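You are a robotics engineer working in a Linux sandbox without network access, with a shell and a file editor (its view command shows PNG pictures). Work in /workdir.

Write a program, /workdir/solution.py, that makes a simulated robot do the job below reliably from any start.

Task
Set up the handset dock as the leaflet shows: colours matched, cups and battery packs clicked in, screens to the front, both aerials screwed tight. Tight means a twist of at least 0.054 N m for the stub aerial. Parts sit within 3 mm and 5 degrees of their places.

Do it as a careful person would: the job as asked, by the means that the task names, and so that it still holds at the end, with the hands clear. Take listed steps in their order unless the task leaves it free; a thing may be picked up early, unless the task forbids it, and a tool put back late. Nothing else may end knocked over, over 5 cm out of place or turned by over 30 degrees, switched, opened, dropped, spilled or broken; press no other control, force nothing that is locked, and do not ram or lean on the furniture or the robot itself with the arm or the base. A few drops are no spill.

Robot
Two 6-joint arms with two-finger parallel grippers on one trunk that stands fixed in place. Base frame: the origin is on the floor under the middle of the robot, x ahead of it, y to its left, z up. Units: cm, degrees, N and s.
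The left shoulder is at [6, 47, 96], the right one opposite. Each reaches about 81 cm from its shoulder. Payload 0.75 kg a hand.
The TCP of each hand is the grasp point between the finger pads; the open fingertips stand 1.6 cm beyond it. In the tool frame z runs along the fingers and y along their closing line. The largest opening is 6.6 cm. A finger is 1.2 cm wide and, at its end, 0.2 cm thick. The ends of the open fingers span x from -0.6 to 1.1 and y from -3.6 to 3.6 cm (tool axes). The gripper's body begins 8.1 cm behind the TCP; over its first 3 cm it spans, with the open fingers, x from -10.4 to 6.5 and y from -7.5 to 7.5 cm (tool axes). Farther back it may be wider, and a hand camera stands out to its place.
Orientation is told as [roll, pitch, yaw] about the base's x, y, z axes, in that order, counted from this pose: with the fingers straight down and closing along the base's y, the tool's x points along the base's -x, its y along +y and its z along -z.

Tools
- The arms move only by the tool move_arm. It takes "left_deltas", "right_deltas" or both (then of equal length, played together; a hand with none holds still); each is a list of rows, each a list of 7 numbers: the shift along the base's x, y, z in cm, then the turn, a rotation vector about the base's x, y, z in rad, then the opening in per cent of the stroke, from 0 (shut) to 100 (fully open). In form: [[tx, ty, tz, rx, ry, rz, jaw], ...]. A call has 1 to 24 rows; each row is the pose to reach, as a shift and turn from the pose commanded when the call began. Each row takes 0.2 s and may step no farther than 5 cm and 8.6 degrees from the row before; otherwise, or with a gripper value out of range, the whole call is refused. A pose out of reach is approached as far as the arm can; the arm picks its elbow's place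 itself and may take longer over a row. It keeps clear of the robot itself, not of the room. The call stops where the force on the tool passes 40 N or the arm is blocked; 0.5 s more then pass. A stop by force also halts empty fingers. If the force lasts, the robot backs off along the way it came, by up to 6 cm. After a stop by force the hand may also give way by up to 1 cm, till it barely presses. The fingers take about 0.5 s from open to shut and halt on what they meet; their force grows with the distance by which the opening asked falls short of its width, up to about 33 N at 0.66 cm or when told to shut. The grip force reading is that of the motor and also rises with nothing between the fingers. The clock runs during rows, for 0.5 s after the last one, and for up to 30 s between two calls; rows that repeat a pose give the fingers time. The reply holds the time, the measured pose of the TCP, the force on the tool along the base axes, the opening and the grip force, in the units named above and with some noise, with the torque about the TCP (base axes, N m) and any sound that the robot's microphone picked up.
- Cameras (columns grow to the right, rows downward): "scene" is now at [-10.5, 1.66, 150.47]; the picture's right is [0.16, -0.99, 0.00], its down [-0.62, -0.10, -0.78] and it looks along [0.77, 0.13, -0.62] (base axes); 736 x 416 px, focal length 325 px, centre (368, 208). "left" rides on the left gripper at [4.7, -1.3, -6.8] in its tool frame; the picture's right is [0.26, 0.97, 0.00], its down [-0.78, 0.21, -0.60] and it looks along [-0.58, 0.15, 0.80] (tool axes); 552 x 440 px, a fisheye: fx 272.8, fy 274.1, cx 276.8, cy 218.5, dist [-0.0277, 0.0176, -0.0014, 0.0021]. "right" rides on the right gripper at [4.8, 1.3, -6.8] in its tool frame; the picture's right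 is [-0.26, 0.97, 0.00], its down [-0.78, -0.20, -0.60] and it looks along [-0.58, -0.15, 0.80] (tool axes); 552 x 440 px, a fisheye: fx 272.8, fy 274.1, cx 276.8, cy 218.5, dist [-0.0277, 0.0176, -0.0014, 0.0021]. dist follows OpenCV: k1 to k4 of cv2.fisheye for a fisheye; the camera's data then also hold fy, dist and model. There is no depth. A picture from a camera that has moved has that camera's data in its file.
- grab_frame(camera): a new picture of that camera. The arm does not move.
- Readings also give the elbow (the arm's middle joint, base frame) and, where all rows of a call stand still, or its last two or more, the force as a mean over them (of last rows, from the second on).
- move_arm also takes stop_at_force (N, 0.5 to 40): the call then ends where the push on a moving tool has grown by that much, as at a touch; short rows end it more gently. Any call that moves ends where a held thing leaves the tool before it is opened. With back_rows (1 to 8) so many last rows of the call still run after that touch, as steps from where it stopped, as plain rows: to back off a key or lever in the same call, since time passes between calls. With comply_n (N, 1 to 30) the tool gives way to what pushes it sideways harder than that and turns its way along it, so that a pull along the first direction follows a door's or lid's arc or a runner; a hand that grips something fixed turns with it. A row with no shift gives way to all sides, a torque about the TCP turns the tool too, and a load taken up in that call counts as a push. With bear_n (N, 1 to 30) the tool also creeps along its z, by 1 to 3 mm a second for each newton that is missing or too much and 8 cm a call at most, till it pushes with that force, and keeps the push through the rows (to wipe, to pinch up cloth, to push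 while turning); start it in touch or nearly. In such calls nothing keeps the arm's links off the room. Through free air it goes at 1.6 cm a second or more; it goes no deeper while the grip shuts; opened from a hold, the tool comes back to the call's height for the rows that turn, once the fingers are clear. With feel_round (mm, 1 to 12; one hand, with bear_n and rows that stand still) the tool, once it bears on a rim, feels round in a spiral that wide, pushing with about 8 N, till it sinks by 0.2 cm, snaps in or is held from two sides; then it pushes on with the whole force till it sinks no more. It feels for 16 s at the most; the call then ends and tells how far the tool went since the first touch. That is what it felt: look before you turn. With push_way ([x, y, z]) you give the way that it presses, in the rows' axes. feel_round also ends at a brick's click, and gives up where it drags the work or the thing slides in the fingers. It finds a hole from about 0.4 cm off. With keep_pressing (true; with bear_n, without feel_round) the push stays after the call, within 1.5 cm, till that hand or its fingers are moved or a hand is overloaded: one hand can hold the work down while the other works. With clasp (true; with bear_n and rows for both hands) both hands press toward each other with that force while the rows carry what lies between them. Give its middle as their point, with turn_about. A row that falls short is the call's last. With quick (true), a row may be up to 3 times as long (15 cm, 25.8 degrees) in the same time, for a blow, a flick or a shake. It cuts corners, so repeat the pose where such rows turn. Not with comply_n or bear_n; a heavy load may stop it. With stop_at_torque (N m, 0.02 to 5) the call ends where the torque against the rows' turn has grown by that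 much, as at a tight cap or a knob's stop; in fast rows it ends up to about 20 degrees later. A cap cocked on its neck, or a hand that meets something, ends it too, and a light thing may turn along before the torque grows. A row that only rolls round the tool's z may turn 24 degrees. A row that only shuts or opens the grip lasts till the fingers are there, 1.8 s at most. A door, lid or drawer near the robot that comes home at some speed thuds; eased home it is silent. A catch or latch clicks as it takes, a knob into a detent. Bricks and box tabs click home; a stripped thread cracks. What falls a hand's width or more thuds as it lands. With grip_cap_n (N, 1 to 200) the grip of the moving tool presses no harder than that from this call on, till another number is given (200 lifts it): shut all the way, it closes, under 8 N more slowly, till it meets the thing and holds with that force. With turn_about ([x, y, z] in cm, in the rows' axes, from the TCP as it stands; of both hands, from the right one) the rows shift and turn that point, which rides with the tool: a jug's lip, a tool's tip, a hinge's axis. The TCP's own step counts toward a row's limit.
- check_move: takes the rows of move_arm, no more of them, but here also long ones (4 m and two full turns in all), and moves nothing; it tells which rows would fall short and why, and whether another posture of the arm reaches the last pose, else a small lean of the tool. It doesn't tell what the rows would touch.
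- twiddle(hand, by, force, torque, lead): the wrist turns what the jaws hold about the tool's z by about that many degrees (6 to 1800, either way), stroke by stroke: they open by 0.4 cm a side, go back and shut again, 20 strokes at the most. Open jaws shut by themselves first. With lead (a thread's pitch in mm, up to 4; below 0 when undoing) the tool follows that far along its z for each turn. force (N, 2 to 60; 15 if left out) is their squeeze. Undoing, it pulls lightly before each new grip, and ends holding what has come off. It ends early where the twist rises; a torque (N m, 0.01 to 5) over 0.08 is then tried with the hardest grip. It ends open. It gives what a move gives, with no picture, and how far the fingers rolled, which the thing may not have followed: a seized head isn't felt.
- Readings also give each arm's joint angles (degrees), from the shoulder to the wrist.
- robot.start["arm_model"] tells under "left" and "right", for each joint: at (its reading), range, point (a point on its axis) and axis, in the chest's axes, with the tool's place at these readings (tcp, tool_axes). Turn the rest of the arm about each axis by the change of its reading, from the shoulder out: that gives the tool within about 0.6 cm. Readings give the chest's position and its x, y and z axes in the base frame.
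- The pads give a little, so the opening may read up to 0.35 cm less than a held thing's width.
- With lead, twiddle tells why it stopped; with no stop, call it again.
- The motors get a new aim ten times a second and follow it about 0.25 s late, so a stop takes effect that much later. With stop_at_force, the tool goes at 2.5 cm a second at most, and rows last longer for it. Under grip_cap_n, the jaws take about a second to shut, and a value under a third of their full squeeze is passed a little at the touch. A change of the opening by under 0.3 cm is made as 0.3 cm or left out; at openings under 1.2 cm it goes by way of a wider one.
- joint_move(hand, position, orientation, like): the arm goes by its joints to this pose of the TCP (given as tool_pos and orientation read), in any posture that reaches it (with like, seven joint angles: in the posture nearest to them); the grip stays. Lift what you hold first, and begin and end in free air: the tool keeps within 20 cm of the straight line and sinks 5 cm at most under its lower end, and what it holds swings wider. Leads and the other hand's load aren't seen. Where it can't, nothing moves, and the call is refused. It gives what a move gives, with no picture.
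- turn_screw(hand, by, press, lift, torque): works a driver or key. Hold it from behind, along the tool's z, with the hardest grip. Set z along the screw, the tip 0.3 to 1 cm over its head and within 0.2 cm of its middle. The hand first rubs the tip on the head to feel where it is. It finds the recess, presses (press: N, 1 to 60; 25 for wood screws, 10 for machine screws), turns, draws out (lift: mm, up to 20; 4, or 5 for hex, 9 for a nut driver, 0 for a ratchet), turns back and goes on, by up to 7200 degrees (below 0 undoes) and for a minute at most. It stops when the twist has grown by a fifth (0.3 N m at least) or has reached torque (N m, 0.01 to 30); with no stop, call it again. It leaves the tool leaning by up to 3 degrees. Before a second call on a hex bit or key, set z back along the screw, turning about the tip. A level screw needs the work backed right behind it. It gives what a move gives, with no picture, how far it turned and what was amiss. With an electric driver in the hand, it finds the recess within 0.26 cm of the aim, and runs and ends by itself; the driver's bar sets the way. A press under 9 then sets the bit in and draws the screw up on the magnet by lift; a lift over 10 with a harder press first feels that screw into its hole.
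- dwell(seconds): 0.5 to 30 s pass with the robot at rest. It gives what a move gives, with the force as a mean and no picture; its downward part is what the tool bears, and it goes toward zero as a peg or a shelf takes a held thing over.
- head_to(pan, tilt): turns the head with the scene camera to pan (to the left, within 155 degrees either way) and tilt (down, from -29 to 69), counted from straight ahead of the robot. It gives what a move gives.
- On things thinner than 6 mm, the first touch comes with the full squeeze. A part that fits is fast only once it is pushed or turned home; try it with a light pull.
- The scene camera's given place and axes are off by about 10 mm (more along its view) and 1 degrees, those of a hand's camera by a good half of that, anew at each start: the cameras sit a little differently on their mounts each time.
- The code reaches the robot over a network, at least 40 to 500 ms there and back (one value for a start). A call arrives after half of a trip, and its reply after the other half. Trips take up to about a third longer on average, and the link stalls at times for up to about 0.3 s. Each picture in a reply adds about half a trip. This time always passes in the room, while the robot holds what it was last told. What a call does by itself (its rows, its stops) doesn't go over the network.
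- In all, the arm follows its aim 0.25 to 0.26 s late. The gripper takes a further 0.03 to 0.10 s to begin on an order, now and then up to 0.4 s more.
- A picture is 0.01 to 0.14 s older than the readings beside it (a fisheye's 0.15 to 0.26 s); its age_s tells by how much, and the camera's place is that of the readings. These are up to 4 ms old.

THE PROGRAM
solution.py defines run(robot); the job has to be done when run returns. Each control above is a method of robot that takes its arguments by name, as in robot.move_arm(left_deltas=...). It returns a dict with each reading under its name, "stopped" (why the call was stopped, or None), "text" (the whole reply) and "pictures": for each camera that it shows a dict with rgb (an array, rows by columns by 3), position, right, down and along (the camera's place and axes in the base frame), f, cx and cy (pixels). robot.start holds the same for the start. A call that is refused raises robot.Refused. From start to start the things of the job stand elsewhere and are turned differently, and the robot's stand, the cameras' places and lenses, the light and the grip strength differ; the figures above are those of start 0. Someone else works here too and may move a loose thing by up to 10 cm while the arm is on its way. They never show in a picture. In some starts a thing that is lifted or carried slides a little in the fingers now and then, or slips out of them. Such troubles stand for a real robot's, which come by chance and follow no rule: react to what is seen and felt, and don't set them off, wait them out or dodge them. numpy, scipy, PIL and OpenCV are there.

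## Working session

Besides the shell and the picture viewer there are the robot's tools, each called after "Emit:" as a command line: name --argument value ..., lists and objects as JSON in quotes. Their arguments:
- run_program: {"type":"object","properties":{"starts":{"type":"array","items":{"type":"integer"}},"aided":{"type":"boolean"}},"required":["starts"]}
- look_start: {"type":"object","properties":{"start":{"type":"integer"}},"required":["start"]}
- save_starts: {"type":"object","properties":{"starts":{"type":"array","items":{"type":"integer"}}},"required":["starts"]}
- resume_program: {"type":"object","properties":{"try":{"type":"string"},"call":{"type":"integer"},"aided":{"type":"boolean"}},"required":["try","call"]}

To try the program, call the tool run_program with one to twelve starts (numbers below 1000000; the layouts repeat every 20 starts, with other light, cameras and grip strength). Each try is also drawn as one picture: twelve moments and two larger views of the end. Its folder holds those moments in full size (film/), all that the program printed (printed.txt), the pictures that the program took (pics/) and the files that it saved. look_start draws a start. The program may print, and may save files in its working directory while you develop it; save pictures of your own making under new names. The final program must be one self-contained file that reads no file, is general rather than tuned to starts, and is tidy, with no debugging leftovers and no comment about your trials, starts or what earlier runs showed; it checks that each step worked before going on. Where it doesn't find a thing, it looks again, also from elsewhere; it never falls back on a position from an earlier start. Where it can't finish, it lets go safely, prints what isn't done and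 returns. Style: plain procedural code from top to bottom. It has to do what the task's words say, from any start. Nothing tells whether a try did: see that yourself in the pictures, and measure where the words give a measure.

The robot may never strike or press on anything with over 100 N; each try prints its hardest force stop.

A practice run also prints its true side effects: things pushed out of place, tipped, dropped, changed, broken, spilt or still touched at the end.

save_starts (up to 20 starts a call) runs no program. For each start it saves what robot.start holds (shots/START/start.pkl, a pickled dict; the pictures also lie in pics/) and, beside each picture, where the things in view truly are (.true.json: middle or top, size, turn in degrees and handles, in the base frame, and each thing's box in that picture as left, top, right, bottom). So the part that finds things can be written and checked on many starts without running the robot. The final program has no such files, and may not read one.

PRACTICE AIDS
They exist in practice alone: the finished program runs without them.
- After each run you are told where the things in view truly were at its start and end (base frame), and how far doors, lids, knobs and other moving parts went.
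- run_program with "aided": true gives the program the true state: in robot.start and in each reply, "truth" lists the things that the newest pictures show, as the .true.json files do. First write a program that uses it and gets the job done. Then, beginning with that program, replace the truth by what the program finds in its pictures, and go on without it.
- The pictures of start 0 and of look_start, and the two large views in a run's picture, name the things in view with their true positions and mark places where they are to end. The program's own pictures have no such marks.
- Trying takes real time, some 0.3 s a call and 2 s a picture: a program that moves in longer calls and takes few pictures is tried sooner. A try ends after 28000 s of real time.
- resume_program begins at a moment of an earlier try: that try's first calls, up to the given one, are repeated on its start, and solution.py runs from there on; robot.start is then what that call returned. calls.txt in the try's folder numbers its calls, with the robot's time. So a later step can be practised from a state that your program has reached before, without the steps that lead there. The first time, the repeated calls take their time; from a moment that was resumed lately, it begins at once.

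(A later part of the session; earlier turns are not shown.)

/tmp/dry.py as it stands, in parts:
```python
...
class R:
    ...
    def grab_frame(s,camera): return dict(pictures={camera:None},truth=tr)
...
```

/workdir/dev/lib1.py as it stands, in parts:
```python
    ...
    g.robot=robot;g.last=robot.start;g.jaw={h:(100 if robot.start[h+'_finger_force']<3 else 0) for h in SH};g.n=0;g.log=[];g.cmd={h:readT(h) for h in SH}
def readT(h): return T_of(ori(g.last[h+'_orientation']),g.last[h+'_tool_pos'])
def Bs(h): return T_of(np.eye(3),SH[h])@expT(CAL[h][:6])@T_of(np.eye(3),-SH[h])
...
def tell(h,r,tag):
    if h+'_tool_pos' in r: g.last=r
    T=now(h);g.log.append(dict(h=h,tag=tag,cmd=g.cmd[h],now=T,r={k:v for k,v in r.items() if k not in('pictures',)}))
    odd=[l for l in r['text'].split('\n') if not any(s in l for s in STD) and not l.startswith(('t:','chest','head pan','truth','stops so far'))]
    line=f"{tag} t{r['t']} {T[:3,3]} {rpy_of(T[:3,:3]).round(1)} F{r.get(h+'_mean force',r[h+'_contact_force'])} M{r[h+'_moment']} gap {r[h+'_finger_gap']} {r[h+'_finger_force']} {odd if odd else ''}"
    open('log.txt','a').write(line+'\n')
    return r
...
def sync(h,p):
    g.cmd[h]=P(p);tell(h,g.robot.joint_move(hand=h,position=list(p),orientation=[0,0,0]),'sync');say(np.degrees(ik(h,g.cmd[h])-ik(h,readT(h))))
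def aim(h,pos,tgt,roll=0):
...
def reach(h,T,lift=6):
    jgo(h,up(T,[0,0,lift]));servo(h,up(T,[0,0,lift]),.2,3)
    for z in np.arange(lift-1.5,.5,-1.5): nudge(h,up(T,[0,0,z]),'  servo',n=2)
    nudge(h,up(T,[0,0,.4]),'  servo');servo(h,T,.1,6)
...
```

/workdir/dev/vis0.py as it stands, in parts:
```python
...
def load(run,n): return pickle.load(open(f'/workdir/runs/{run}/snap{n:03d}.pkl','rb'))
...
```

View /workdir/pics/m.png

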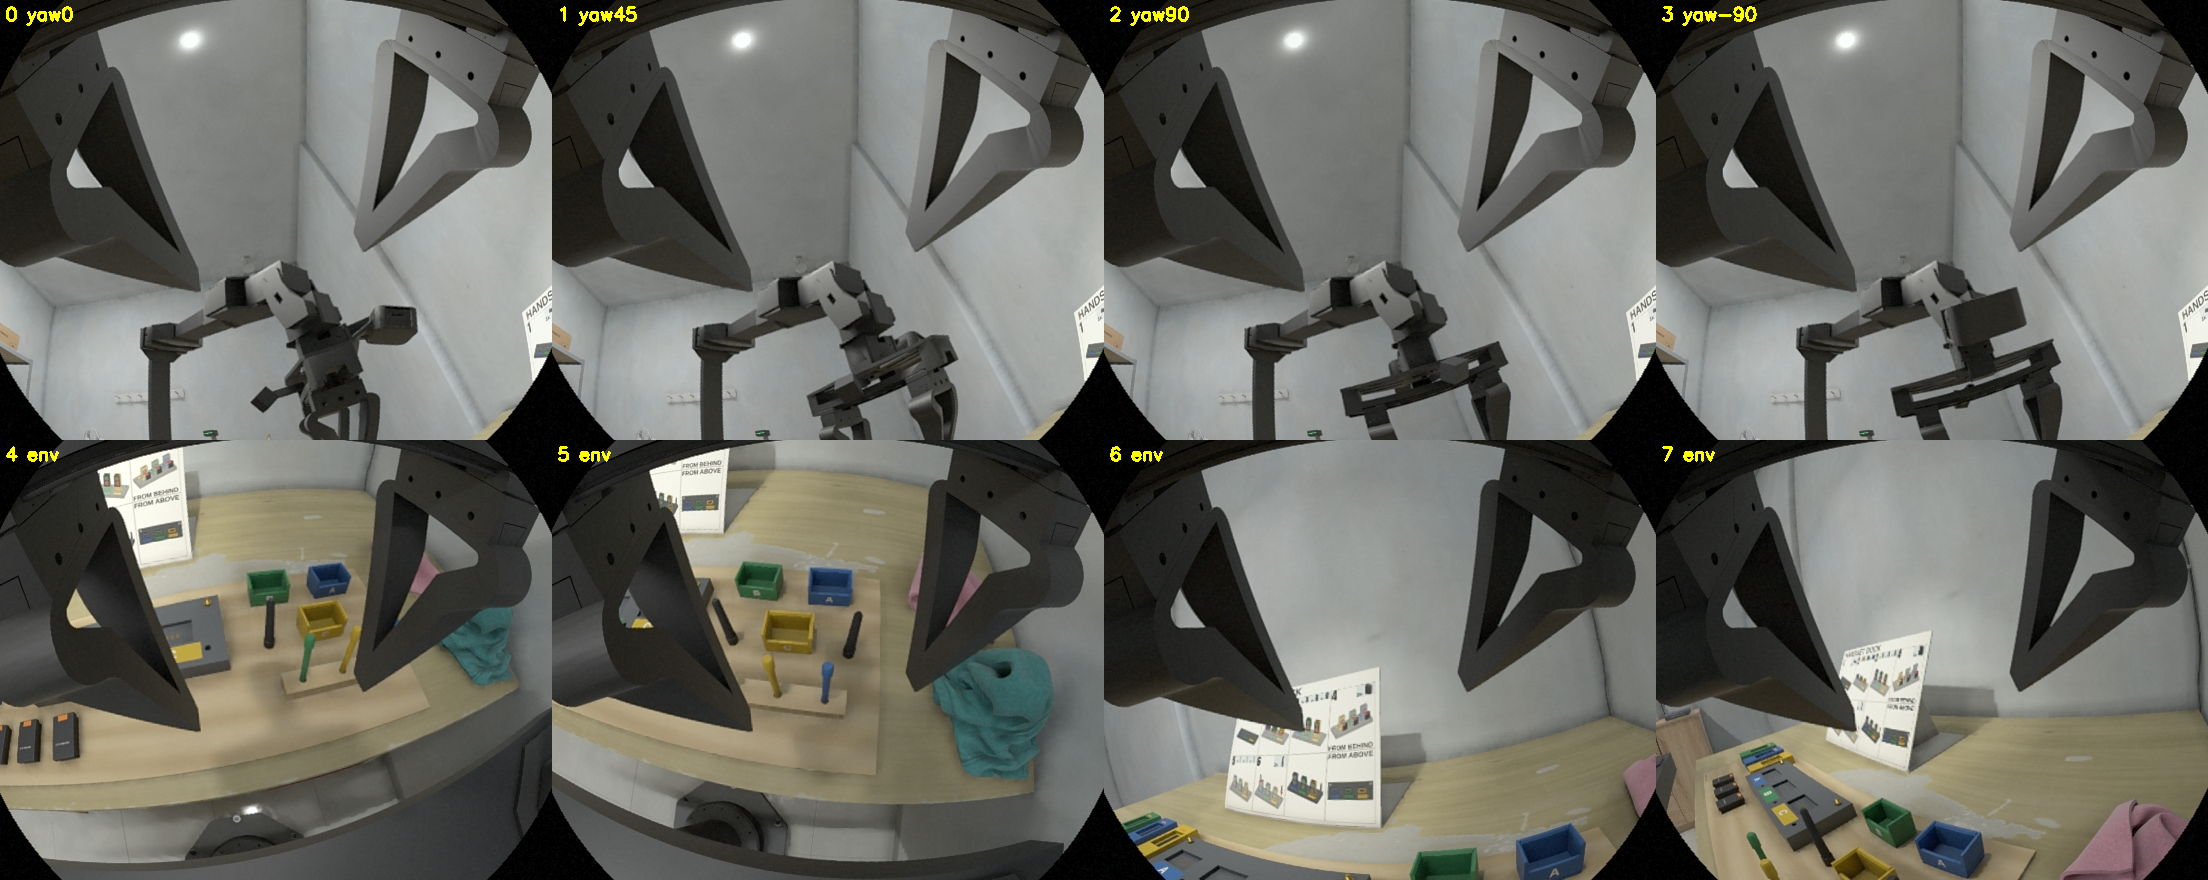

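```bash
mkdir -p /workdir/src; cd /workdir/src; cat > a_base.py <<'EOF'
"""Sets up the handset dock as its leaflet shows.

The dock is found with the scene camera and then serves to calibrate both arms and their
cameras. All poses are told in the frame in which the dock stood at first: the origin on the
board under its middle, x to its back, y to bay A, z up. Lengths are in cm, angles in rad.
"""
import cv2
import numpy as np
from scipy.linalg import block_diag
from scipy.optimize import least_squares
from scipy.spatial.transform import Rotation

HANDS = ("left", "right")
X, Y, Z = np.eye(3)
RANDOM = np.random.default_rng(1)
LINK = {}      # the robot and its last readings
ARM = {}       # for each hand: calibration, commanded joints and opening
THINGS = {}    # every thing by its name: its shape and where it is
cv2.setNumThreads(1)


# ---------------------------------------------------------------- frames

def frame(axes=np.eye(3), place=(0, 0, 0)):
    axes, place = np.asarray(axes, float), np.asarray(place, float)
    pose = np.zeros(np.broadcast_shapes(axes.shape[:-2], place.shape[:-1]) + (4, 4))
    pose[..., :3, :3], pose[..., :3, 3], pose[..., 3, 3] = axes, place, 1
    return pose


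def shift(*place):
    return frame(place=place)


def rot(vector):
    vector = np.asarray(vector, float)
    return Rotation.from_rotvec(vector.reshape(-1, 3)).as_matrix().reshape(vector.shape + (3,))


def turn(axis, degrees):
    return frame(rot(np.multiply.outer(np.radians(degrees), axis)))


def inv(pose):
    back = np.swapaxes(pose[..., :3, :3], -1, -2)
    return frame(back, -(back @ pose[..., :3, 3:])[..., 0])


def apply(pose, points):
    points = np.asarray(points, float)
    if points.ndim == 1:
        return pose[..., :3, :3] @ points + pose[..., :3, 3]
    return points @ np.swapaxes(pose[..., :3, :3], -1, -2) + pose[..., None, :3, 3]


def moved(pose, step, pivot):
    """The pose shifted by step[:3] and turned by the vector step[3:] about the pivot."""
    step = np.asarray(step, float)
    axes = rot(step[..., 3:])
    return frame(axes, step[..., :3] + pivot - (axes @ np.asarray(pivot, float)[..., None])[..., 0]) @ pose


def between(first, second, point=(0, 0, 0)):
    """The shift of a point that rides on the pose, and the turn, from the first pose to the second."""
    swing = Rotation.from_matrix(second[:3, :3] @ first[:3, :3].T).as_rotvec()
    return np.r_[apply(second, point) - apply(first, point), swing]


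def norm(vector):
    return np.linalg.norm(vector, axis=-1)


def unit(vector):
    return vector / (norm(vector)[..., None] + 1e-12)


def grid(*axes):
    return np.stack(np.meshgrid(*axes, indexing="ij"), -1).reshape(-1, len(axes))


# ---------------------------------------------------------------- the arms

SHOULDER = {"left": shift(6, 47, 96), "right": shift(6, -47, 96)}
JOINT_SIGNS = {"left": np.array([-1, 1, 1, -1, 1, -1]), "right": np.ones(6)}
UPPER_ARM, FOREARM, HAND_LENGTH = np.array([5.955, 0, 30]), 30.0, 19.98
STRAIGHT_DOWN = np.diag([-1.0, 1, -1])
MOUNT = {"left": frame(rot([-0.5435, -0.4187, 1.2644]), [4.667, -1.242, -6.841]),
         "right": frame(rot([-0.4479, -0.5825, 1.7594]), [4.674, 1.295, -6.809])}
STIFFNESS = np.array([50, 270, 260, 12, 42, 12])               # N m / rad
PLAY = np.radians([0.28, 0.7, 0.3, 0.05, 0.03, 0.15])          # how far each joint trails its aim
CLOSE_ENOUGH = np.radians([0.05, 0.08, 0.08, 0.15, 0.12, 0.2])
PARKED = np.radians([0, -22, 103, 0, 80, 0])
WIDEST = 6.6
PAD = np.array([0.2, 0, 1.0])                                  # where the pads bear, in tool axes
FINGER = np.array([[1.68, 0.43, 0.03, 0.5], [-1, 1.33, 0.28, 1.45], [-3, 2.0, 0.47, 2.3],
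                   [-5, 2.68, 0.66, 3.9], [-8.1, 2.68, 0.3, 3.9]])   # z, half width, inner and outer face


def links(joints):
    """Elbow, wrist and tool pose as seen from the shoulder."""
    def about(axis, k):
        return rot(joints[..., k, None] * axis)
    axes = about(Z, 0) @ about(Y, 1)
    elbow = axes @ UPPER_ARM
    axes = axes @ about(Y, 2)
    wrist = elbow + FOREARM * axes[..., 2]
    axes = axes @ about(Z, 3) @ about(Y, 4) @ about(Z, 5)
    return elbow, wrist, frame(axes, wrist + HAND_LENGTH * axes[..., 2])


def solve_joints(pose):
    """Joint angles for a tool pose as seen from the shoulder; nan where it is out of reach."""
    wrist = pose[..., :3, 3] - HAND_LENGTH * pose[..., :3, 2]
    upper, kink = norm(UPPER_ARM), np.arctan2(UPPER_ARM[0], UPPER_ARM[2])
    cosine = (norm(wrist) ** 2 - upper ** 2 - FOREARM ** 2) / (2 * upper * FOREARM)
    bend = np.arccos(np.clip(cosine, -1, 1))
    waist = np.arctan2(wrist[..., 1], wrist[..., 0])
    lift = (np.arctan2(norm(wrist[..., :2]), wrist[..., 2]) - kink
            - np.arctan2(FOREARM * np.sin(bend), upper + FOREARM * np.cos(bend)))
    forearm = rot(waist[..., None] * Z) @ rot((lift + bend + kink)[..., None] * Y)
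    rest = np.swapaxes(forearm, -1, -2) @ pose[..., :3, :3]
    joints = np.stack([waist, lift, bend + kink, np.arctan2(rest[..., 1, 2], rest[..., 0, 2]),
                       np.arccos(np.clip(rest[..., 2, 2], -1, 1)), np.arctan2(rest[..., 2, 1], -rest[..., 2, 0])], -1)
    return np.where(np.abs(cosine)[..., None] <= 1, joints, np.nan)


def sensed(hand):
    """The joint angles that the motors report."""
    reading = LINK["reading"]
    axes = Rotation.from_euler("xyz", reading[hand + "_orientation"], degrees=True).as_matrix() @ STRAIGHT_DOWN
    return solve_joints(inv(SHOULDER[hand]) @ frame(axes, reading[hand + "_tool_pos"]))


def tool(hand, joints=None):
    """Where the tool truly is when the motors report these joint angles."""
    joints = sensed(hand) if joints is None else joints
    return ARM[hand]["base"] @ links(joints + ARM[hand]["offset"])[2]


def joints_for(hand, pose):
    return solve_joints(inv(ARM[hand]["base"]) @ pose) - ARM[hand]["offset"]


def strain(joints, straightest=35):
    """A cost that grows towards the joints' limits and the stretched arm, and is infinite beyond."""
    angle = np.degrees(joints)
    lowest, highest = np.array([-100, -90, straightest, -165, 20, -165]), np.array([100, 66, 150, 165, 112, 165])
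    room = np.minimum(angle - lowest, highest - angle)
    cost = (np.maximum(1 - room / [10, 6, 25, 25, 15, 20], 0) ** 2).sum(-1)
    return np.where((room >= 0).all(-1), cost, np.inf)


def opening(hand):
    return LINK["reading"][hand + "_finger_gap"]
EOF
cat > b_shapes.py <<'EOF'


# ---------------------------------------------------------------- the kit

PAINT = dict(blue=(35, 72, 135), green=(32, 105, 55), yellow=(160, 128, 22), black=(30, 29, 30), orange=(190, 90, 30),
             grey=(62, 62, 68), hole=(14, 14, 15), brass=(130, 95, 25), wood=(150, 120, 84), table=(122, 106, 66))
TINTS = ("other", "blue", "green", "yellow", "black", "orange")
BAYS = {"blue": 11.0, "green": 1.0, "yellow": -9.0}
STUDS = {"left": (4.43, 14.8), "right": (4.43, -14.8)}
DOCK_TOP, POCKET_DEPTH, CUP_FLOOR, NUT_HEIGHT, STUD_HEIGHT = 2.92, 0.68, 0.78, 0.28, 1.05
BOARD_LOW, BOARD_HIGH, BOARD_THICKNESS = np.array([-18.5, -43]), np.array([11.5, 43]), 0.6


def box(x0, x1, y0, y1, z0, z1, paint):
    return False, np.minimum([x0, y0, z0], [x1, y1, z1]), np.maximum([x0, y0, z0], [x1, y1, z1]), paint


def rod(x, y, radius, z0, z1, paint):
    return True, np.array([x - radius, y - radius, z0]), np.array([x + radius, y + radius, z1]), paint


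def dock_solids():
    top, floor = DOCK_TOP, DOCK_TOP - POCKET_DEPTH
    solids = [box(side * 6, side * 1.95, -16.5, 16.5, 0, top, "grey") for side in (-1, 1)]
    cuts = [-16.5] + sorted(y + side * 3.14 for y in BAYS.values() for side in (-1, 1)) + [16.5]
    solids += [box(-1.95, 1.95, cuts[k], cuts[k + 1], 0, floor if k % 2 else top, "grey") for k in range(7)]
    for colour, y in BAYS.items():
        solids += [box(-5.02, -2.38, y - 4.1, y + 3.13, top, top + 0.01, colour), rod(-3.6, y - 5, 0.42, top, top + 0.01, "hole")]
        solids += [box(-0.31, 0.31, y + k - 0.16, y + k + 0.16, floor, floor + 0.02, "brass") for k in (-0.8, 0, 0.8)]
    for x, y in STUDS.values():
        solids += [rod(x, y, 0.52, top, top + NUT_HEIGHT, "brass"), rod(x, y, 0.2, top, top + STUD_HEIGHT, "brass")]
    return solids


def cup_solids(colour):
    solids = [box(-1.9, 1.9, -3.1, 3.1, 0, CUP_FLOOR, colour), box(-1.9, -1.42, -2.62, 2.62, CUP_FLOOR, 2.55, colour),
              box(1.42, 1.9, -2.62, 2.62, CUP_FLOOR, 3.87, colour), box(1.65, 1.9, -2.62, 2.62, 3.87, 4.2, colour)]
    for side in (-1, 1):
        solids += [box(-1.9, 1.9, side * 3.1, side * 2.62, CUP_FLOOR, 3.87, colour),
                   box(-1.9, 1.9, side * 3.1, side * 2.85, 3.87, 4.2, colour)]
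    return solids


def handset_solids(colour):
    solids = [box(-1.3, 0.42, -2.6, 2.6, 0, 13, colour), box(0.42, 1.3, -2.6, 2.6, 0, 4.09, colour),
              box(0.42, 1.3, -2.6, 2.6, 10.32, 13, colour), box(0.42, 0.44, -1.54, 1.54, 4.44, 9.97, "black"),
              box(1.3, 1.31, -0.91, 0.91, 10.74, 11.38, "orange")]
    return solids + [box(0.42, 1.3, side * 2.6, side * 1.89, 4.09, 10.32, colour) for side in (-1, 1)]


def pack_solids():
    return [box(0, 1.15, -1.77, 1.77, -3, 3, "black"), box(1.15, 1.8, -2.1, 2.1, -3.3, 3.3, "black"),
            box(1.8, 1.81, -0.97, 0.97, 2.25, 3.18, "orange")]


def outline(solids):
    """Points along all edges of the solids, their directions, and the radius by which a rod's sides stand off."""
    rows = []
    for is_rod, low, high, _ in solids:
        size, middle = high - low, (low + high) / 2
        spacing = max(0.2, size.max() / 100)
        run = [low[k] + size[k] * (np.arange(n) + 0.5) / n for k, n in enumerate((size / spacing + 0.63).astype(int))]
        ends = [[low[k], high[k]] if size[k] > 0.03 else [middle[k]] for k in range(3)]
        if is_rod:
            for angle, z in grid(np.arange(20) * np.pi / 10, ends[2]):
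                out = np.array([np.cos(angle), np.sin(angle), 0])
                rows.append([*(middle * [1, 1, 0] + out * size[0] / 2 + z * Z), *np.cross(Z, out), 0])
            rows += [[*middle[:2], z, *Z, side * size[0] / 2] for z in run[2] for side in (-1, 1)]
        else:
            for k in range(3):
                rows += [[*point, *np.eye(3)[k], 0] for point in grid(*ends[:k], run[k], *ends[k + 1:])]
    return np.array(rows)


def add_thing(name, kind, solids):
    low, high = np.array([solid[1] for solid in solids]), np.array([solid[2] for solid in solids])
    paints = [solid[3] for solid in solids]
    THINGS[name] = dict(
        name=name, kind=kind, low=low, high=high, is_rod=np.array([solid[0] for solid in solids]),
        paint=np.log(np.array([PAINT[paint] for paint in paints]) + 10.0),
        tint=np.array([TINTS.index(paint) if paint in TINTS else 0 for paint in paints]),
        outline=outline(solids), middle=(low.min(0) + high.max(0)) / 2, half=(high.max(0) - low.min(0)) / 2,
        on=None, at=None, done=False)


def add_kit():
    add_thing("table", "ground", [box(-22, 50, -65, 65, -3, -BOARD_THICKNESS, "table")])
    add_thing("board", "ground", [box(BOARD_LOW[0], BOARD_HIGH[0], BOARD_LOW[1], BOARD_HIGH[1], -BOARD_THICKNESS, 0, "wood")])
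    add_thing("rack", "fixture", [box(-12, -9, -38.5, -22.5, 0, 2.15, "wood")])
    add_thing("dock", "fixture", dock_solids())
    for thing in THINGS.values():
        thing["at"] = np.eye(4)
    for colour in BAYS:
        add_thing(colour + " handset", "handset", handset_solids(colour))
        add_thing(colour + " cup", "cup", cup_solids(colour))
        add_thing(colour + " stylus", "stylus", [rod(0, 0, 0.37, 0, 8.4, colour), rod(0, 0, 0.49, 8.4, 9.9, colour)])
    for number in "123":
        add_thing("pack " + number, "pack", pack_solids())
    for number in "12":
        add_thing("aerial " + number, "aerial", [rod(0, 0, 0.77, 0, 1.4, "black"), rod(0, 0, 0.54, 1.4, 9.1, "black")])


def of_kind(*kinds):
    return [thing for thing in THINGS.values() if thing["kind"] in kinds]


def parts():
    return of_kind("handset", "cup", "stylus", "pack", "aerial")


def anchor(name):
    """The pose of what a thing rides on: a hand, another thing, or (None) the room."""
    if name in HANDS:
        return tool(name)
    return np.eye(4) if name is None else where(THINGS[name])


def where(thing):
    return anchor(thing["on"]) @ thing["at"]


def set_pose(thing, pose):
    thing["at"] = inv(anchor(thing["on"])) @ pose


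def attach(thing, name, pose=None):
    pose = where(thing) if pose is None else pose
    thing["on"] = name
    set_pose(thing, pose)


def rides_on(thing, name):
    return thing["on"] == name or (thing["on"] in THINGS and rides_on(THINGS[thing["on"]], name))


def is_placed(thing):
    return thing["at"] is not None and (thing["on"] not in THINGS or is_placed(THINGS[thing["on"]]))


def placed():
    return [thing for thing in THINGS.values() if is_placed(thing)]


def centre(thing):
    return apply(where(thing), thing["middle"])


def corners(thing):
    return thing["middle"] + thing["half"] * grid(*[(-1, 1)] * 3)


def ground_height(places):
    """The height of the table, the board or the dock under these places."""
    on_board = ((places[..., :2] > BOARD_LOW) & (places[..., :2] < BOARD_HIGH)).all(-1)
    on_dock = (np.abs(apply(inv(where(THINGS["dock"])), places)[..., :2]) < THINGS["dock"]["half"][:2]).all(-1)
    return np.where(on_dock, DOCK_TOP, np.where(on_board, 0, -BOARD_THICKNESS))


# For each kind, the ways it can rest: which of its axes then points up, and what it costs to set it down so.
RESTS = dict(handset=[(X, 0.0), (Z, 0.5), (-X, 0.2), (Y, None), (-Y, None)],
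             cup=[(Z, 0.0), (Y, 0.3), (-Y, 0.3), (X, 0.3), (-X, 0.3), (-Z, None)],
             pack=[(X, 0.0), (-X, None), (Z, 1.0), (-Z, 1.0)],
             aerial=[(Z, 0.5), (X, None)],
             stylus=[(Z, None), (X, 1.0)])


def resting(thing, up, places):
    """Poses of the thing with this axis up and its middle over the places (x, y, yaw in degrees)."""
    tip = np.cross(up, Z) * np.pi / 2 if abs(up @ Z) < 0.5 else X * np.pi * (up @ Z < 0)
    spots = places * [1, 1, 0]
    spots[:, 2] = ground_height(spots) + abs(up @ thing["half"])
    if thing["kind"] == "stylus" and up @ Z > 0.5:
        spots[:, 2] += 0.4
    return frame(place=spots) @ turn(Z, places[:, 2]) @ frame(rot(tip)) @ shift(*-thing["middle"])
EOF
cat > c_vision.py <<'EOF'


# ---------------------------------------------------------------- pictures

def project(picture, points):
    """Pixels of points that are given in the camera's axes."""
    x, y, z = points[..., 0], points[..., 1], points[..., 2]
    if "dist" in picture:
        k1, k2, k3, k4 = picture["dist"]
        off_axis = np.hypot(x, y) + 1e-9
        angle = np.minimum(np.arctan2(off_axis, z), 1.7)
        square = angle * angle
        scale = angle * (1 + square * (k1 + square * (k2 + square * (k3 + square * k4)))) / off_axis
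    else:
        scale = 1 / np.maximum(z, 1e-3)
    return np.stack([picture["f"] * scale * x + picture["cx"], picture.get("fy", picture["f"]) * scale * y + picture["cy"]], -1)


def pixels(picture, points):
    return project(picture, apply(inv(picture["pose"]), points))


def lookup(image, places):
    """The image at these pixels; beyond the frame, at its border."""
    height, width = image.shape[:2]
    return image[np.clip(places[..., 1] + 0.5, 0, height - 1).astype(int), np.clip(places[..., 0] + 0.5, 0, width - 1).astype(int)]


def paint_hull(image, places, value, grow=0):
    hull = cv2.convexHull(np.clip(places, -2000, 2000).round().astype(np.int32))
    cv2.fillConvexPoly(image, hull, value)
    if grow:
        cv2.polylines(image, [hull], True, value, 2 * grow + 1)


def given_pose(picture):
    left, _, right = np.linalg.svd(np.stack([picture["right"], picture["down"], picture["along"]], 1))
    return frame(left @ right, picture["position"])


def grab(camera):
    picture = dict(LINK["robot"].grab_frame(camera=camera)["pictures"][camera])
    picture["log"] = cv2.GaussianBlur(np.log(np.asarray(picture["rgb"], np.float32) + 10), (0, 0), 0.6)
    picture["hidden"] = np.ones(picture["log"].shape[:2], np.uint8)
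    picture["hidden"][4:-4, 4:-4] = 0
    picture["pose"] = given_pose(picture)
    dev_picture(camera, picture)  # DEV
    return picture


def look(hand):
    """A picture from the hand's camera, with its true pose and with what the robot hides marked."""
    picture, arm = grab(hand), ARM[hand]
    picture["joints"] = solve_joints(inv(SHOULDER[hand]) @ picture["pose"] @ inv(arm["given_mount"]))
    picture["pose"] = tool(hand, picture["joints"]) @ arm["mount"]
    hidden = picture["hidden"]
    rows, columns = np.indices(hidden.shape)
    hidden[np.hypot(columns - picture["cx"], rows - picture["cy"]) > 276] = 1
    heights = np.linspace(FINGER[0, 0], FINGER[-1, 0], 16)
    half, inner, outer = (np.interp(-heights, -FINGER[:, 0], FINGER[:, k]) for k in (1, 2, 3))
    for side in (-1, 1):
        rings = np.stack([np.c_[PAD[0] + edge * half, side * (opening(hand) / 2 + face), heights]
                          for edge in (-1, 0, 1) for face in (inner, outer)], 1)
        rings = project(picture, apply(inv(arm["mount"]), rings))
        for k in range(len(rings) - 1):
            paint_hull(hidden, rings[k:k + 2].reshape(-1, 2), 1, 4)
    other = other_hand(hand)
    centres, radii = arm_spheres(other, sensed(other)[None], opening(other))
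    for point, radius in zip(apply(inv(picture["pose"]), centres[0]), radii):
        if point[2] > radius:
            place = project(picture, point).round().astype(int)
            cv2.circle(hidden, tuple(place.tolist()), int(1.2 * picture["f"] * (radius + 0.7) / norm(point)), 1, -1)
    return picture


def tints(picture):
    """For each pixel, its number in TINTS; the board's wood tells the light and the colour cast."""
    if "tints" not in picture:
        places = pixels(picture, grid(np.arange(-17, 11, 1.0), np.arange(-42, 43, 1.0), [0.0]))
        seen = lookup(picture["log"], places[lookup(picture["hidden"], places) == 0]) - np.log(np.array(PAINT["wood"]) + 10)
        seen = seen[np.ptp(seen, axis=1) < 0.35]
        if len(seen) > 30:
            LINK["light"] = np.median(seen[seen.mean(1) >= np.percentile(seen.mean(1), 60)], 0)
        red, green, blue = np.moveaxis(picture["log"] - LINK.get("light", 0), -1, 0)
        picture["tints"] = np.select(
            [(blue - red > 0.5) & (blue - green > 0.2), (green - red > 0.35) & (green - blue > 0.2),
             (red - green > 0.45) & (red - blue > 0.8), green - blue > 0.75, red + green + blue < 3 * np.log(58)],
            [TINTS.index(name) for name in ("blue", "green", "orange", "yellow", "black")], 0).astype(np.uint8)
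    return picture["tints"]


# ---------------------------------------------------------------- what the things should look like

def cast_at(thing, eye, rays):
    """Which rays (in the thing's axes) meet it, how far away, on which solid and with which normal."""
    inverse = 1 / np.where(np.abs(rays) < 1e-9, 1e-9, rays)
    first, second = ((thing["middle"] + side * thing["half"] - eye) * inverse for side in (-1, 1))
    index = np.flatnonzero(np.maximum(np.minimum(first, second).max(1), 0) <= np.maximum(first, second).min(1))
    rays, inverse = rays[index], inverse[index, None]
    first, second = (thing["low"] - eye) * inverse, (thing["high"] - eye) * inverse
    near, far = np.minimum(first, second), np.maximum(first, second)
    rods, middles = thing["is_rod"], (thing["low"] + thing["high"]) / 2
    if rods.any():
        offset, radius = eye[:2] - middles[rods, :2], (thing["high"] - thing["low"])[rods, 0] / 2
        square, along = norm(rays[:, :2])[:, None] ** 2 + 1e-12, rays[:, :2] @ offset.T
        root = along ** 2 - square * (norm(offset) ** 2 - radius ** 2)
        near[:, rods, :2] = np.where(root > 0, (-along - np.sqrt(np.abs(root))) / square, np.inf)[..., None]
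        far[:, rods, :2] = ((np.sqrt(np.abs(root)) - along) / square)[..., None]
    depth = near.max(2)
    depth[(depth > far.min(2)) | (depth < 0)] = np.inf
    hit = np.flatnonzero(np.isfinite(depth.min(1)))
    solid = depth[hit].argmin(1)
    depth, face, rays = depth[hit, solid], near[hit, solid].argmax(1), rays[hit]
    curved = unit((eye + rays * depth[:, None] - middles[solid]) * [1, 1, 0])
    normal = np.where((rods[solid] & (face < 2))[:, None], curved, -np.sign(rays) * np.eye(3)[face])
    return index[hit], depth, solid, normal


def cast(scene, eye, rays):
    """What each ray meets first in a scene, which is a list of things with their poses."""
    count = len(rays)
    seen = dict(depth=np.full(count, 1e3), paint=np.full((count, 3), 4.9), tint=np.zeros(count, int),
                normal=np.zeros((count, 3)), name=np.full(count, "", object))
    for thing, pose in scene:
        index, depth, solid, normal = cast_at(thing, (eye - pose[:3, 3]) @ pose[:3, :3], rays @ pose[:3, :3])
        nearer = depth < seen["depth"][index]
        index, solid = index[nearer], solid[nearer]
        seen["depth"][index], seen["normal"][index] = depth[nearer], normal[nearer] @ pose[:3, :3].T
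        seen["paint"][index], seen["tint"][index], seen["name"][index] = thing["paint"][solid], thing["tint"][solid], thing["name"]
    return seen


def present_scene():
    return [(thing, where(thing)) for thing in placed()]


def visible_edges(picture, camera, scene, thing):
    """The points of the thing's outline that should show as edges, with the change of colour across each."""
    pose, eye, into_camera = where(thing), camera[:3, 3], inv(camera)
    points, along = apply(pose, thing["outline"][:, :3]), thing["outline"][:, 3:6] @ pose[:3, :3].T
    radius = thing["outline"][:, 6]
    points = points + radius[:, None] * unit(np.cross(along, points - eye))
    places = project(picture, apply(into_camera, points))
    across = np.cross(along, unit(points - eye))
    keep = (lookup(picture["hidden"], places) == 0) & (norm(across) > 0.3)
    points, along, radius, places, across = points[keep], along[keep], radius[keep], places[keep], unit(across[keep])
    distance = norm(points - eye)
    step = np.maximum(0.035, 0.0025 * distance)
    both = cast(scene, eye, unit(np.vstack([points - eye + side * step[:, None] * across for side in (1, -1)])))
    one, two = ({key: half[k] for key, value in both.items() for half in [np.split(value, 2)]} for k in (0, 1))
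    ahead, slack = distance - np.minimum(one["depth"], two["depth"]), 0.12 + 5 * step
    keep = (ahead < slack) & ((ahead > -slack) | (radius != 0)) & ((one["name"] == thing["name"]) | (two["name"] == thing["name"]))
    colour = one["paint"] - two["paint"]
    shade = np.log((1.63 + np.maximum(one["normal"][:, 2], -0.4)) / (1.63 + np.maximum(two["normal"][:, 2], -0.4)))
    keep &= ((np.abs(colour).max(1) > 0.05) | (norm(one["normal"] - two["normal"]) > 0.7)
             | ((np.abs(one["depth"] - two["depth"]) > 0.5) & (np.abs(shade) > 0.1)))
    points, along, places, across = points[keep], along[keep], places[keep], across[keep]
    normal = unit(project(picture, apply(into_camera, points + 0.01 * along)) - places)[:, ::-1] * [-1, 1]
    rate = ((project(picture, apply(into_camera, points + 0.01 * across)) - places) * normal).sum(1)[:, None] / 0.01
    return dict(points=points, places=places, normal=normal * np.sign(rate), rate=across * np.abs(rate),
                colour=colour[keep], shade=shade[keep])


def edge_response(picture, edges, reach):
    """How well the picture shows each expected edge at offsets across it, and how much each edge counts."""
    offsets = np.arange(-reach - 1, reach + 1.1, 0.5)
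    line = edges["places"][:, None] + offsets[:, None] * edges["normal"][:, None]
    profile = 0
    for aside in (-1.5, 0, 1.5):
        places = (line + aside * edges["normal"][:, None, ::-1] * [-1, 1]).astype(np.float32)
        profile = profile + cv2.remap(picture["log"], places, None, cv2.INTER_LINEAR, borderMode=cv2.BORDER_REPLICATE) / 3
    change = profile[:, 4:] - profile[:, :-4]
    hue = edges["colour"] - edges["colour"].mean(1, keepdims=True)
    light, vivid = edges["colour"].mean(1) + edges["shade"], norm(hue) > 0.3
    trust = np.where(np.abs(light) > 0.25, light, 0) * np.where(vivid, 0.3, 1)
    response = (change * hue[:, None]).sum(2) + trust[:, None] * change.mean(2)
    response /= np.maximum(0.7 * (norm(hue) ** 2 + trust * light), 1e-3)[:, None]
    plain = (norm(hue) < 0.15) & (trust == 0)
    response[plain] = np.abs(change[plain].mean(2)) / 0.25
    return offsets[2:-2], np.maximum(response, 0), np.where(vivid, 1, np.clip(np.abs(light), 0.3, 1) * np.where(plain, 0.5, 1))


def likeliest_edge(offsets, response, expected, blur):
    """The offset of the best edge near the expected one, and how sure it is."""
    left, middle, right = response[:, :-2], response[:, 1:-1], response[:, 2:]
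    score = ((middle >= left) & (middle > right)) * np.minimum(middle, 1) ** 1.5
    score = score * np.exp(-0.5 * ((offsets[1:-1] - expected[:, None]) / blur) ** 2)
    best = np.arange(len(score)), score.argmax(1)
    fine = 0.5 * (left[best] - right[best]) / np.minimum(left[best] - 2 * middle[best] + right[best], -1e-6)
    return offsets[1:-1][best[1]] + 0.5 * np.clip(fine, -1, 1), score[best] ** 2 / (score.sum(1) + 0.05)


def leeway(place, angle, axes=np.eye(3)):
    """The weights that hold a pose to its expected place (cm) and turn (degrees) along these axes."""
    return block_diag(*(axes / (np.ones(3) * spread) ** 2 @ axes.T for spread in (place, np.radians(angle))))


FIXED = leeway(1e-3, 1e-2)
SLIDING = leeway([0.7, 0.7, 0.03], [0.2, 0.2, 8])
LOOSE = leeway(0.5, 6)
CAMERA_LEEWAY = leeway(0.06, 0.15)


def fit(pictures, movable, blur=6, camera_leeway=CAMERA_LEEWAY):
    """Moves things, given with their leeway, till their edges lie on those of the pictures.

    Each gets its "support", the share of its edges that were found, and "shown", how many were looked for.
    Returns the cameras' poses, which give way a little too.
    """
    things = [thing for thing, _ in movable]
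    poses = [where(thing) for thing in things] + [picture["pose"] for picture in pictures]
    pivots = [centre(thing) for thing in things] + [picture["pose"][:3, 3] for picture in pictures]
    prior = block_diag(*[weights for _, weights in movable], *[camera_leeway] * len(pictures))
    steps = np.zeros((len(poses), 6))
    cameras = poses[len(things):]
    for width in np.r_[np.geomspace(blur, 1, 1 + int(np.ceil(np.log(blur) / 0.6))), 1]:
        scene, found = present_scene(), []
        for j, k in grid(np.arange(len(things)), np.arange(len(things), len(poses))):
            edges = visible_edges(pictures[k - len(things)], cameras[k - len(things)], scene, things[j])
            if len(edges["points"]):
                slopes = np.zeros((len(edges["points"]), len(poses), 6))
                for index, sign in ((j, 1), (k, -1)):
                    slopes[:, index] = sign * np.c_[edges["rate"], np.cross(edges["points"] - pivots[index], edges["rate"])]
                offsets, response, weight = edge_response(pictures[k - len(things)], edges, int(2 * width + 2))
                found.append((slopes.reshape(len(weight), -1), response, weight, np.full(len(weight), j)))
        if not found:
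            for thing in things:
                thing.update(support=0, shown=0)
            break
        slopes, response, weight, owner = (np.concatenate(column) for column in zip(*found))
        change = np.zeros(steps.size)
        for _ in range(3):
            target, sure = likeliest_edge(offsets, response, slopes @ change, width)
            weighted = slopes.T * weight * sure / (2 * width) ** 2
            change = np.linalg.solve(weighted @ slopes + prior, weighted @ target - prior @ steps.ravel())
        steps += change.reshape(-1, 6)
        met = (response * (np.abs(offsets - (slopes @ change)[:, None]) < 0.8)).max(1) > 0.4
        for j, thing in enumerate(things):
            set_pose(thing, moved(poses[j], steps[j], pivots[j]))
            thing["shown"] = weight[owner == j].sum()
            thing["support"] = (weight * met)[owner == j].sum() / (thing["shown"] + 3)
        cameras = [moved(*triple) for triple in zip(poses, steps, pivots)][len(things):]
    dev_fit(pictures, movable, poses, steps)  # DEV
    return cameras


def colour_match(pictures, thing):
    """The share of the thing's visible surface that has the colour it should have."""
    points = apply(where(thing), thing["middle"] + thing["half"] * RANDOM.uniform(-1, 1, (800, 3)))
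    scene, right, looked_at = present_scene(), 0, 0
    for picture in pictures:
        eye, places = picture["pose"][:3, 3], pixels(picture, points)
        seen = cast(scene, eye, unit(points - eye))
        visible = (seen["name"] == thing["name"]) & (seen["tint"] > 0) & (lookup(picture["hidden"], places) == 0)
        right += (visible & (lookup(tints(picture), places) == seen["tint"])).sum()
        looked_at += visible.sum()
    return right / (looked_at + 10)


# ---------------------------------------------------------------- searching pictures

def climb(score, poses, spread, point, rounds=5, brood=250):
    """The best pose that random steps of shrinking size, turning about a point of the pose, lead to."""
    for k in range(rounds):
        best = poses[np.argsort(-score(poses))[:8]]
        parents = best[RANDOM.integers(len(best), size=brood)]
        steps = RANDOM.normal(size=(brood, 6)) * spread * 0.1 ** (k / rounds)
        poses = np.concatenate([best, moved(parents, steps, apply(parents, point))])
    scores = score(poses)
    return poses[scores.argmax()], scores.max()


def dock_likeness(picture, views):
    """For poses of the dock in the camera's axes, how well its colours and the wood about it match the picture."""
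    if "pattern" not in LINK:
        points = np.r_[grid(np.arange(-9, 9.1, 2.0), np.arange(-19.25, 20, 3.5), [DOCK_TOP]),
                       grid([-4.4, -3.0], np.add.outer(list(BAYS.values()), [-3.2, -1.8, 1.0, 2.3]).ravel(), [DOCK_TOP])]
        paint = cast([(THINGS[name], np.eye(4)) for name in ("board", "dock")], 1e2 * Z, unit(points - 1e2 * Z))["paint"]
        LINK["pattern"] = points, paint
    points, paint = LINK["pattern"]
    if "soft" not in picture:
        picture["soft"] = cv2.GaussianBlur(picture["log"], (0, 0), 1.5)
    places = project(picture, apply(views, points))
    shown = (lookup(picture["hidden"], places) == 0)[..., None]
    count = shown.sum(1, keepdims=True) + 1e-6
    seen, due = ((colours - (colours * shown).sum(1, keepdims=True) / count) * shown
                 for colours in (lookup(picture["soft"], places), paint))
    seen, due = (colours - 0.6 * colours.mean(2, keepdims=True) for colours in (seen, due))
    match = (seen * due).sum((1, 2)) / np.sqrt((seen ** 2).sum((1, 2)) * (due ** 2).sum((1, 2)) + 1e-6)
    return match * np.minimum(count.ravel() / len(points) * 2, 1)


def evidence(picture, thing):
    """An image that is 1 where the thing's colour shows unexplained, -1 where it can't be, and 0 where unknown."""
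    own = tints(picture) == thing["tint"][0]
    if thing["kind"] == "pack":
        own |= tints(picture) == TINTS.index("orange")
    covered, explained = np.zeros((2,) + own.shape, np.uint8)
    for other, pose in present_scene():
        if other["kind"] != "ground" and other is not thing:
            for low, high, tint in zip(other["low"], other["high"], other["tint"]):
                places = pixels(picture, apply(pose, grid(*np.linspace(low, high, 3).T)))
                paint_hull(covered, places, 1)
                if tint == thing["tint"][0]:
                    paint_hull(explained, places, 1, 2)
    image = np.where(own, 1.0 - explained, 0.7 * covered - 1)
    if thing["tint"][0] == TINTS.index("black"):
        image[own & (covered > 0)] *= 0.2
    return (image * (1 - picture["hidden"])).astype(np.float32)


def silhouette_score(thing, pictures, images, poses):
    """The evidence inside the thing's outline, as a share of its usual size, summed over the pictures."""
    half = thing["half"] * ([0.68, 0.68, 1] if thing["is_rod"][0] else 1)
    points, areas = [], []
    for k, side in grid(np.arange(3), [-1, 1]):
        counts = np.clip(np.ceil(half * 1.5), 2, 7).astype(int)
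        face = grid(*[[side] if j == k else (2 * np.arange(n) + 1) / n - 1 for j, n in enumerate(counts)]) * half
        points.append(face + thing["middle"])
        areas.append(np.tile(side * np.eye(3)[k] * half.prod() / half[k] / len(face), (len(face), 1)))
    points, areas = np.vstack(points), np.vstack(areas)
    total = np.zeros(len(poses))
    for picture, image in zip(pictures, images):
        views = inv(picture["pose"]) @ poses
        facing = np.maximum(unit(inv(views)[:, :3, 3] - thing["middle"]) @ areas.T, 0)
        total += (facing * lookup(image, project(picture, apply(views, points)))).sum(1)
    return total / (norm(areas).sum() / 4)


def rest_leeway(thing, pose):
    if thing["kind"] == "stylus" and pose[2, 2] > 0.7:
        return leeway([0.7, 0.7, 0.1], [3, 3, 1])
    if thing["is_rod"][0] and pose[2, 2] < 0.7:
        return leeway([0.7, 0.7, 0.2], [2, 2, 8])
    return SLIDING


def is_confirmed(thing):
    return thing["support"] > 0.6 and thing["shown"] > 15


def search(thing, pictures, low=(-24, -60), high=(35, 60)):
    """Looks for the thing, resting in any way, within these bounds. Tells whether it was found."""
    thing.update(on=None, at=None)
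    images = [evidence(picture, thing) for picture in pictures]

    def score(poses):
        return silhouette_score(thing, pictures, images, poses)
    spacing = 0.4 if thing["is_rod"][0] else 0.8
    places = grid(np.arange(low[0], high[0], spacing), np.arange(low[1], high[1], spacing), [0.0])
    guesses = []
    for up in [up for up in (X, Y, Z) if any(abs(up @ rest) for rest, _ in RESTS[thing["kind"]])]:
        middles = places + np.outer(ground_height(places) + up @ thing["half"], Z)
        votes = sum(lookup(image, pixels(picture, middles)) for picture, image in zip(pictures, images))
        likely = places[votes > max(0.5, 0.3 * votes.max())]
        likely = likely[RANDOM.permutation(len(likely))[:500]]
        yaws = [0] if thing["is_rod"][0] and up is Z else np.arange(0, 180, 15)
        poses = resting(thing, up, (likely[:, None] + np.outer(yaws, Z)).reshape(-1, 3))
        scores = score(poses) if len(poses) else []
        for _ in range(3):
            if len(poses):
                near = norm(apply(poses, thing["middle"]) - apply(poses[scores.argmax()], thing["middle"])) < 4
                pose, merit = climb(score, poses[near][np.argsort(-scores[near])[:8]], [0.5, 0.5, 0, 0, 0, 0.12], thing["middle"], 4, 80)
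                guesses.append((merit, up, pose))
                poses, scores = poses[~near], scores[~near]
    guesses.sort(key=lambda guess: -guess[0])
    best = 0, None
    for merit, up, pose in guesses[:4]:
        if merit < 0.3 or (best[1] is not None and merit < 0.85 * guesses[0][0]):
            break
        middle = apply(pose, thing["middle"])
        views = [picture for picture, image in zip(pictures, images) if silhouette_score(thing, [picture], [image], pose[None]) > 0.2]
        views = sorted(views, key=lambda picture: norm(picture["pose"][:3, 3] - middle))[:3]
        for flip in [np.eye(4)] + list(turn(X, [180])) + ([] if thing["is_rod"][0] else [turn(Y, 180), turn(Z, 180)]):
            thing["at"] = pose @ shift(*thing["middle"]) @ flip @ shift(*-thing["middle"])
            if views and not (thing["is_rod"][0] and thing["at"][2, 2] < -0.7):
                fit(views, [(thing, rest_leeway(thing, thing["at"]))], 3)
                quality = thing["support"] + 2 * colour_match(views, thing)
                dev_note("   guess", thing["name"], round(merit, 2), centre(thing), thing["at"][2, :3], thing["support"], thing["shown"], quality)  # DEV
                if is_confirmed(thing) and quality > max(best[0], 1.8):
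                    best = quality, thing["at"]
    thing["at"] = best[1]
    return best[1] is not None
EOF
cd /workdir; python3 - <<'EOF'
import pickle,numpy as np
for s in range(0,20,3):
    r=pickle.load(open(f'shots/{s}/start.pkl','rb'));print(r['chest position'],r['chest axes'][0],r['head pan, tilt'],r['pictures']['scene']['position'])
print({k:v for k,v in r['pictures']['left'].items() if k!='rgb'})
print(list(r.keys()))
EOF
```

```text
[0.01, 0.02, 96.0] [1.0, -0.0002, 0.0] [9.2, 38.6] [-10.5    1.66 150.47]
[-0.0, -0.01, 96.0] [1.0, -0.0002, 0.0] [-10.4, 50.8] [-12.17  -1.57 148.83]
[-0.01, 0.01, 95.99] [1.0, -0.0002, 0.0] [7.8, 59.5] [-13.28   1.02 147.71]
[-0.02, -0.01, 95.99] [1.0, -0.0002, 0.0] [-12.1, 60.6] [-13.53  -1.53 147.57]
[0.02, -0.0, 95.99] [1.0, -0.0002, 0.0] [6.9, 51.5] [-12.27   1.03 148.83]
[0.01, 0.0, 96.0] [1.0, -0.0002, 0.0] [-0.6, 59.8] [-1.3250e+01 -8.0000e-02  1.4767e+02]
[-0.01, 0.01, 95.99] [1.0, -0.0002, 0.0] [13.4, 57.2] [-13.12   1.81 148.02]
{'position': array([ 29.92,   6.21, 107.28]), 'right': array([-0.2509,  0.9677,  0.0246]), 'down': array([0.7859, 0.1888, 0.5888]), 'along': array([ 0.5651,  0.1671, -0.8079]), 'f': 272.8, 'cx': 276.8, 'cy': 218.5, 'fy': 274.1, 'dist': array([-0.0277,  0.0176, -0.0014,  0.0021]), 'model': 'fisheye', 'age_s': 0.195}
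['stopped', 'text', 't', 'left_tool_pos', 'left_orientation', 'left_contact_force', 'left_moment', 'left_finger_gap', 'left_finger_force', 'left_joint angles', 'left_elbow', 'right_tool_pos', 'right_orientation', 'right_contact_force', 'right_moment', 'right_finger_gap', 'right_finger_force', 'right_joint angles', 'right_elbow', 'chest position', 'chest axes', 'head pan, tilt', 'pictures', 'arm_model']
```

```bash
cd /workdir; wc src/*; tail -5 src/a_base.py src/b_shapes.py src/c_vision.py
```

```text
  154   840  6343 src/a_base.py
  174  1075  7893 src/b_shapes.py
  383  2616 21757 src/c_vision.py
  711  4531 35993 totaltail: option used in invalid context -- 5
```

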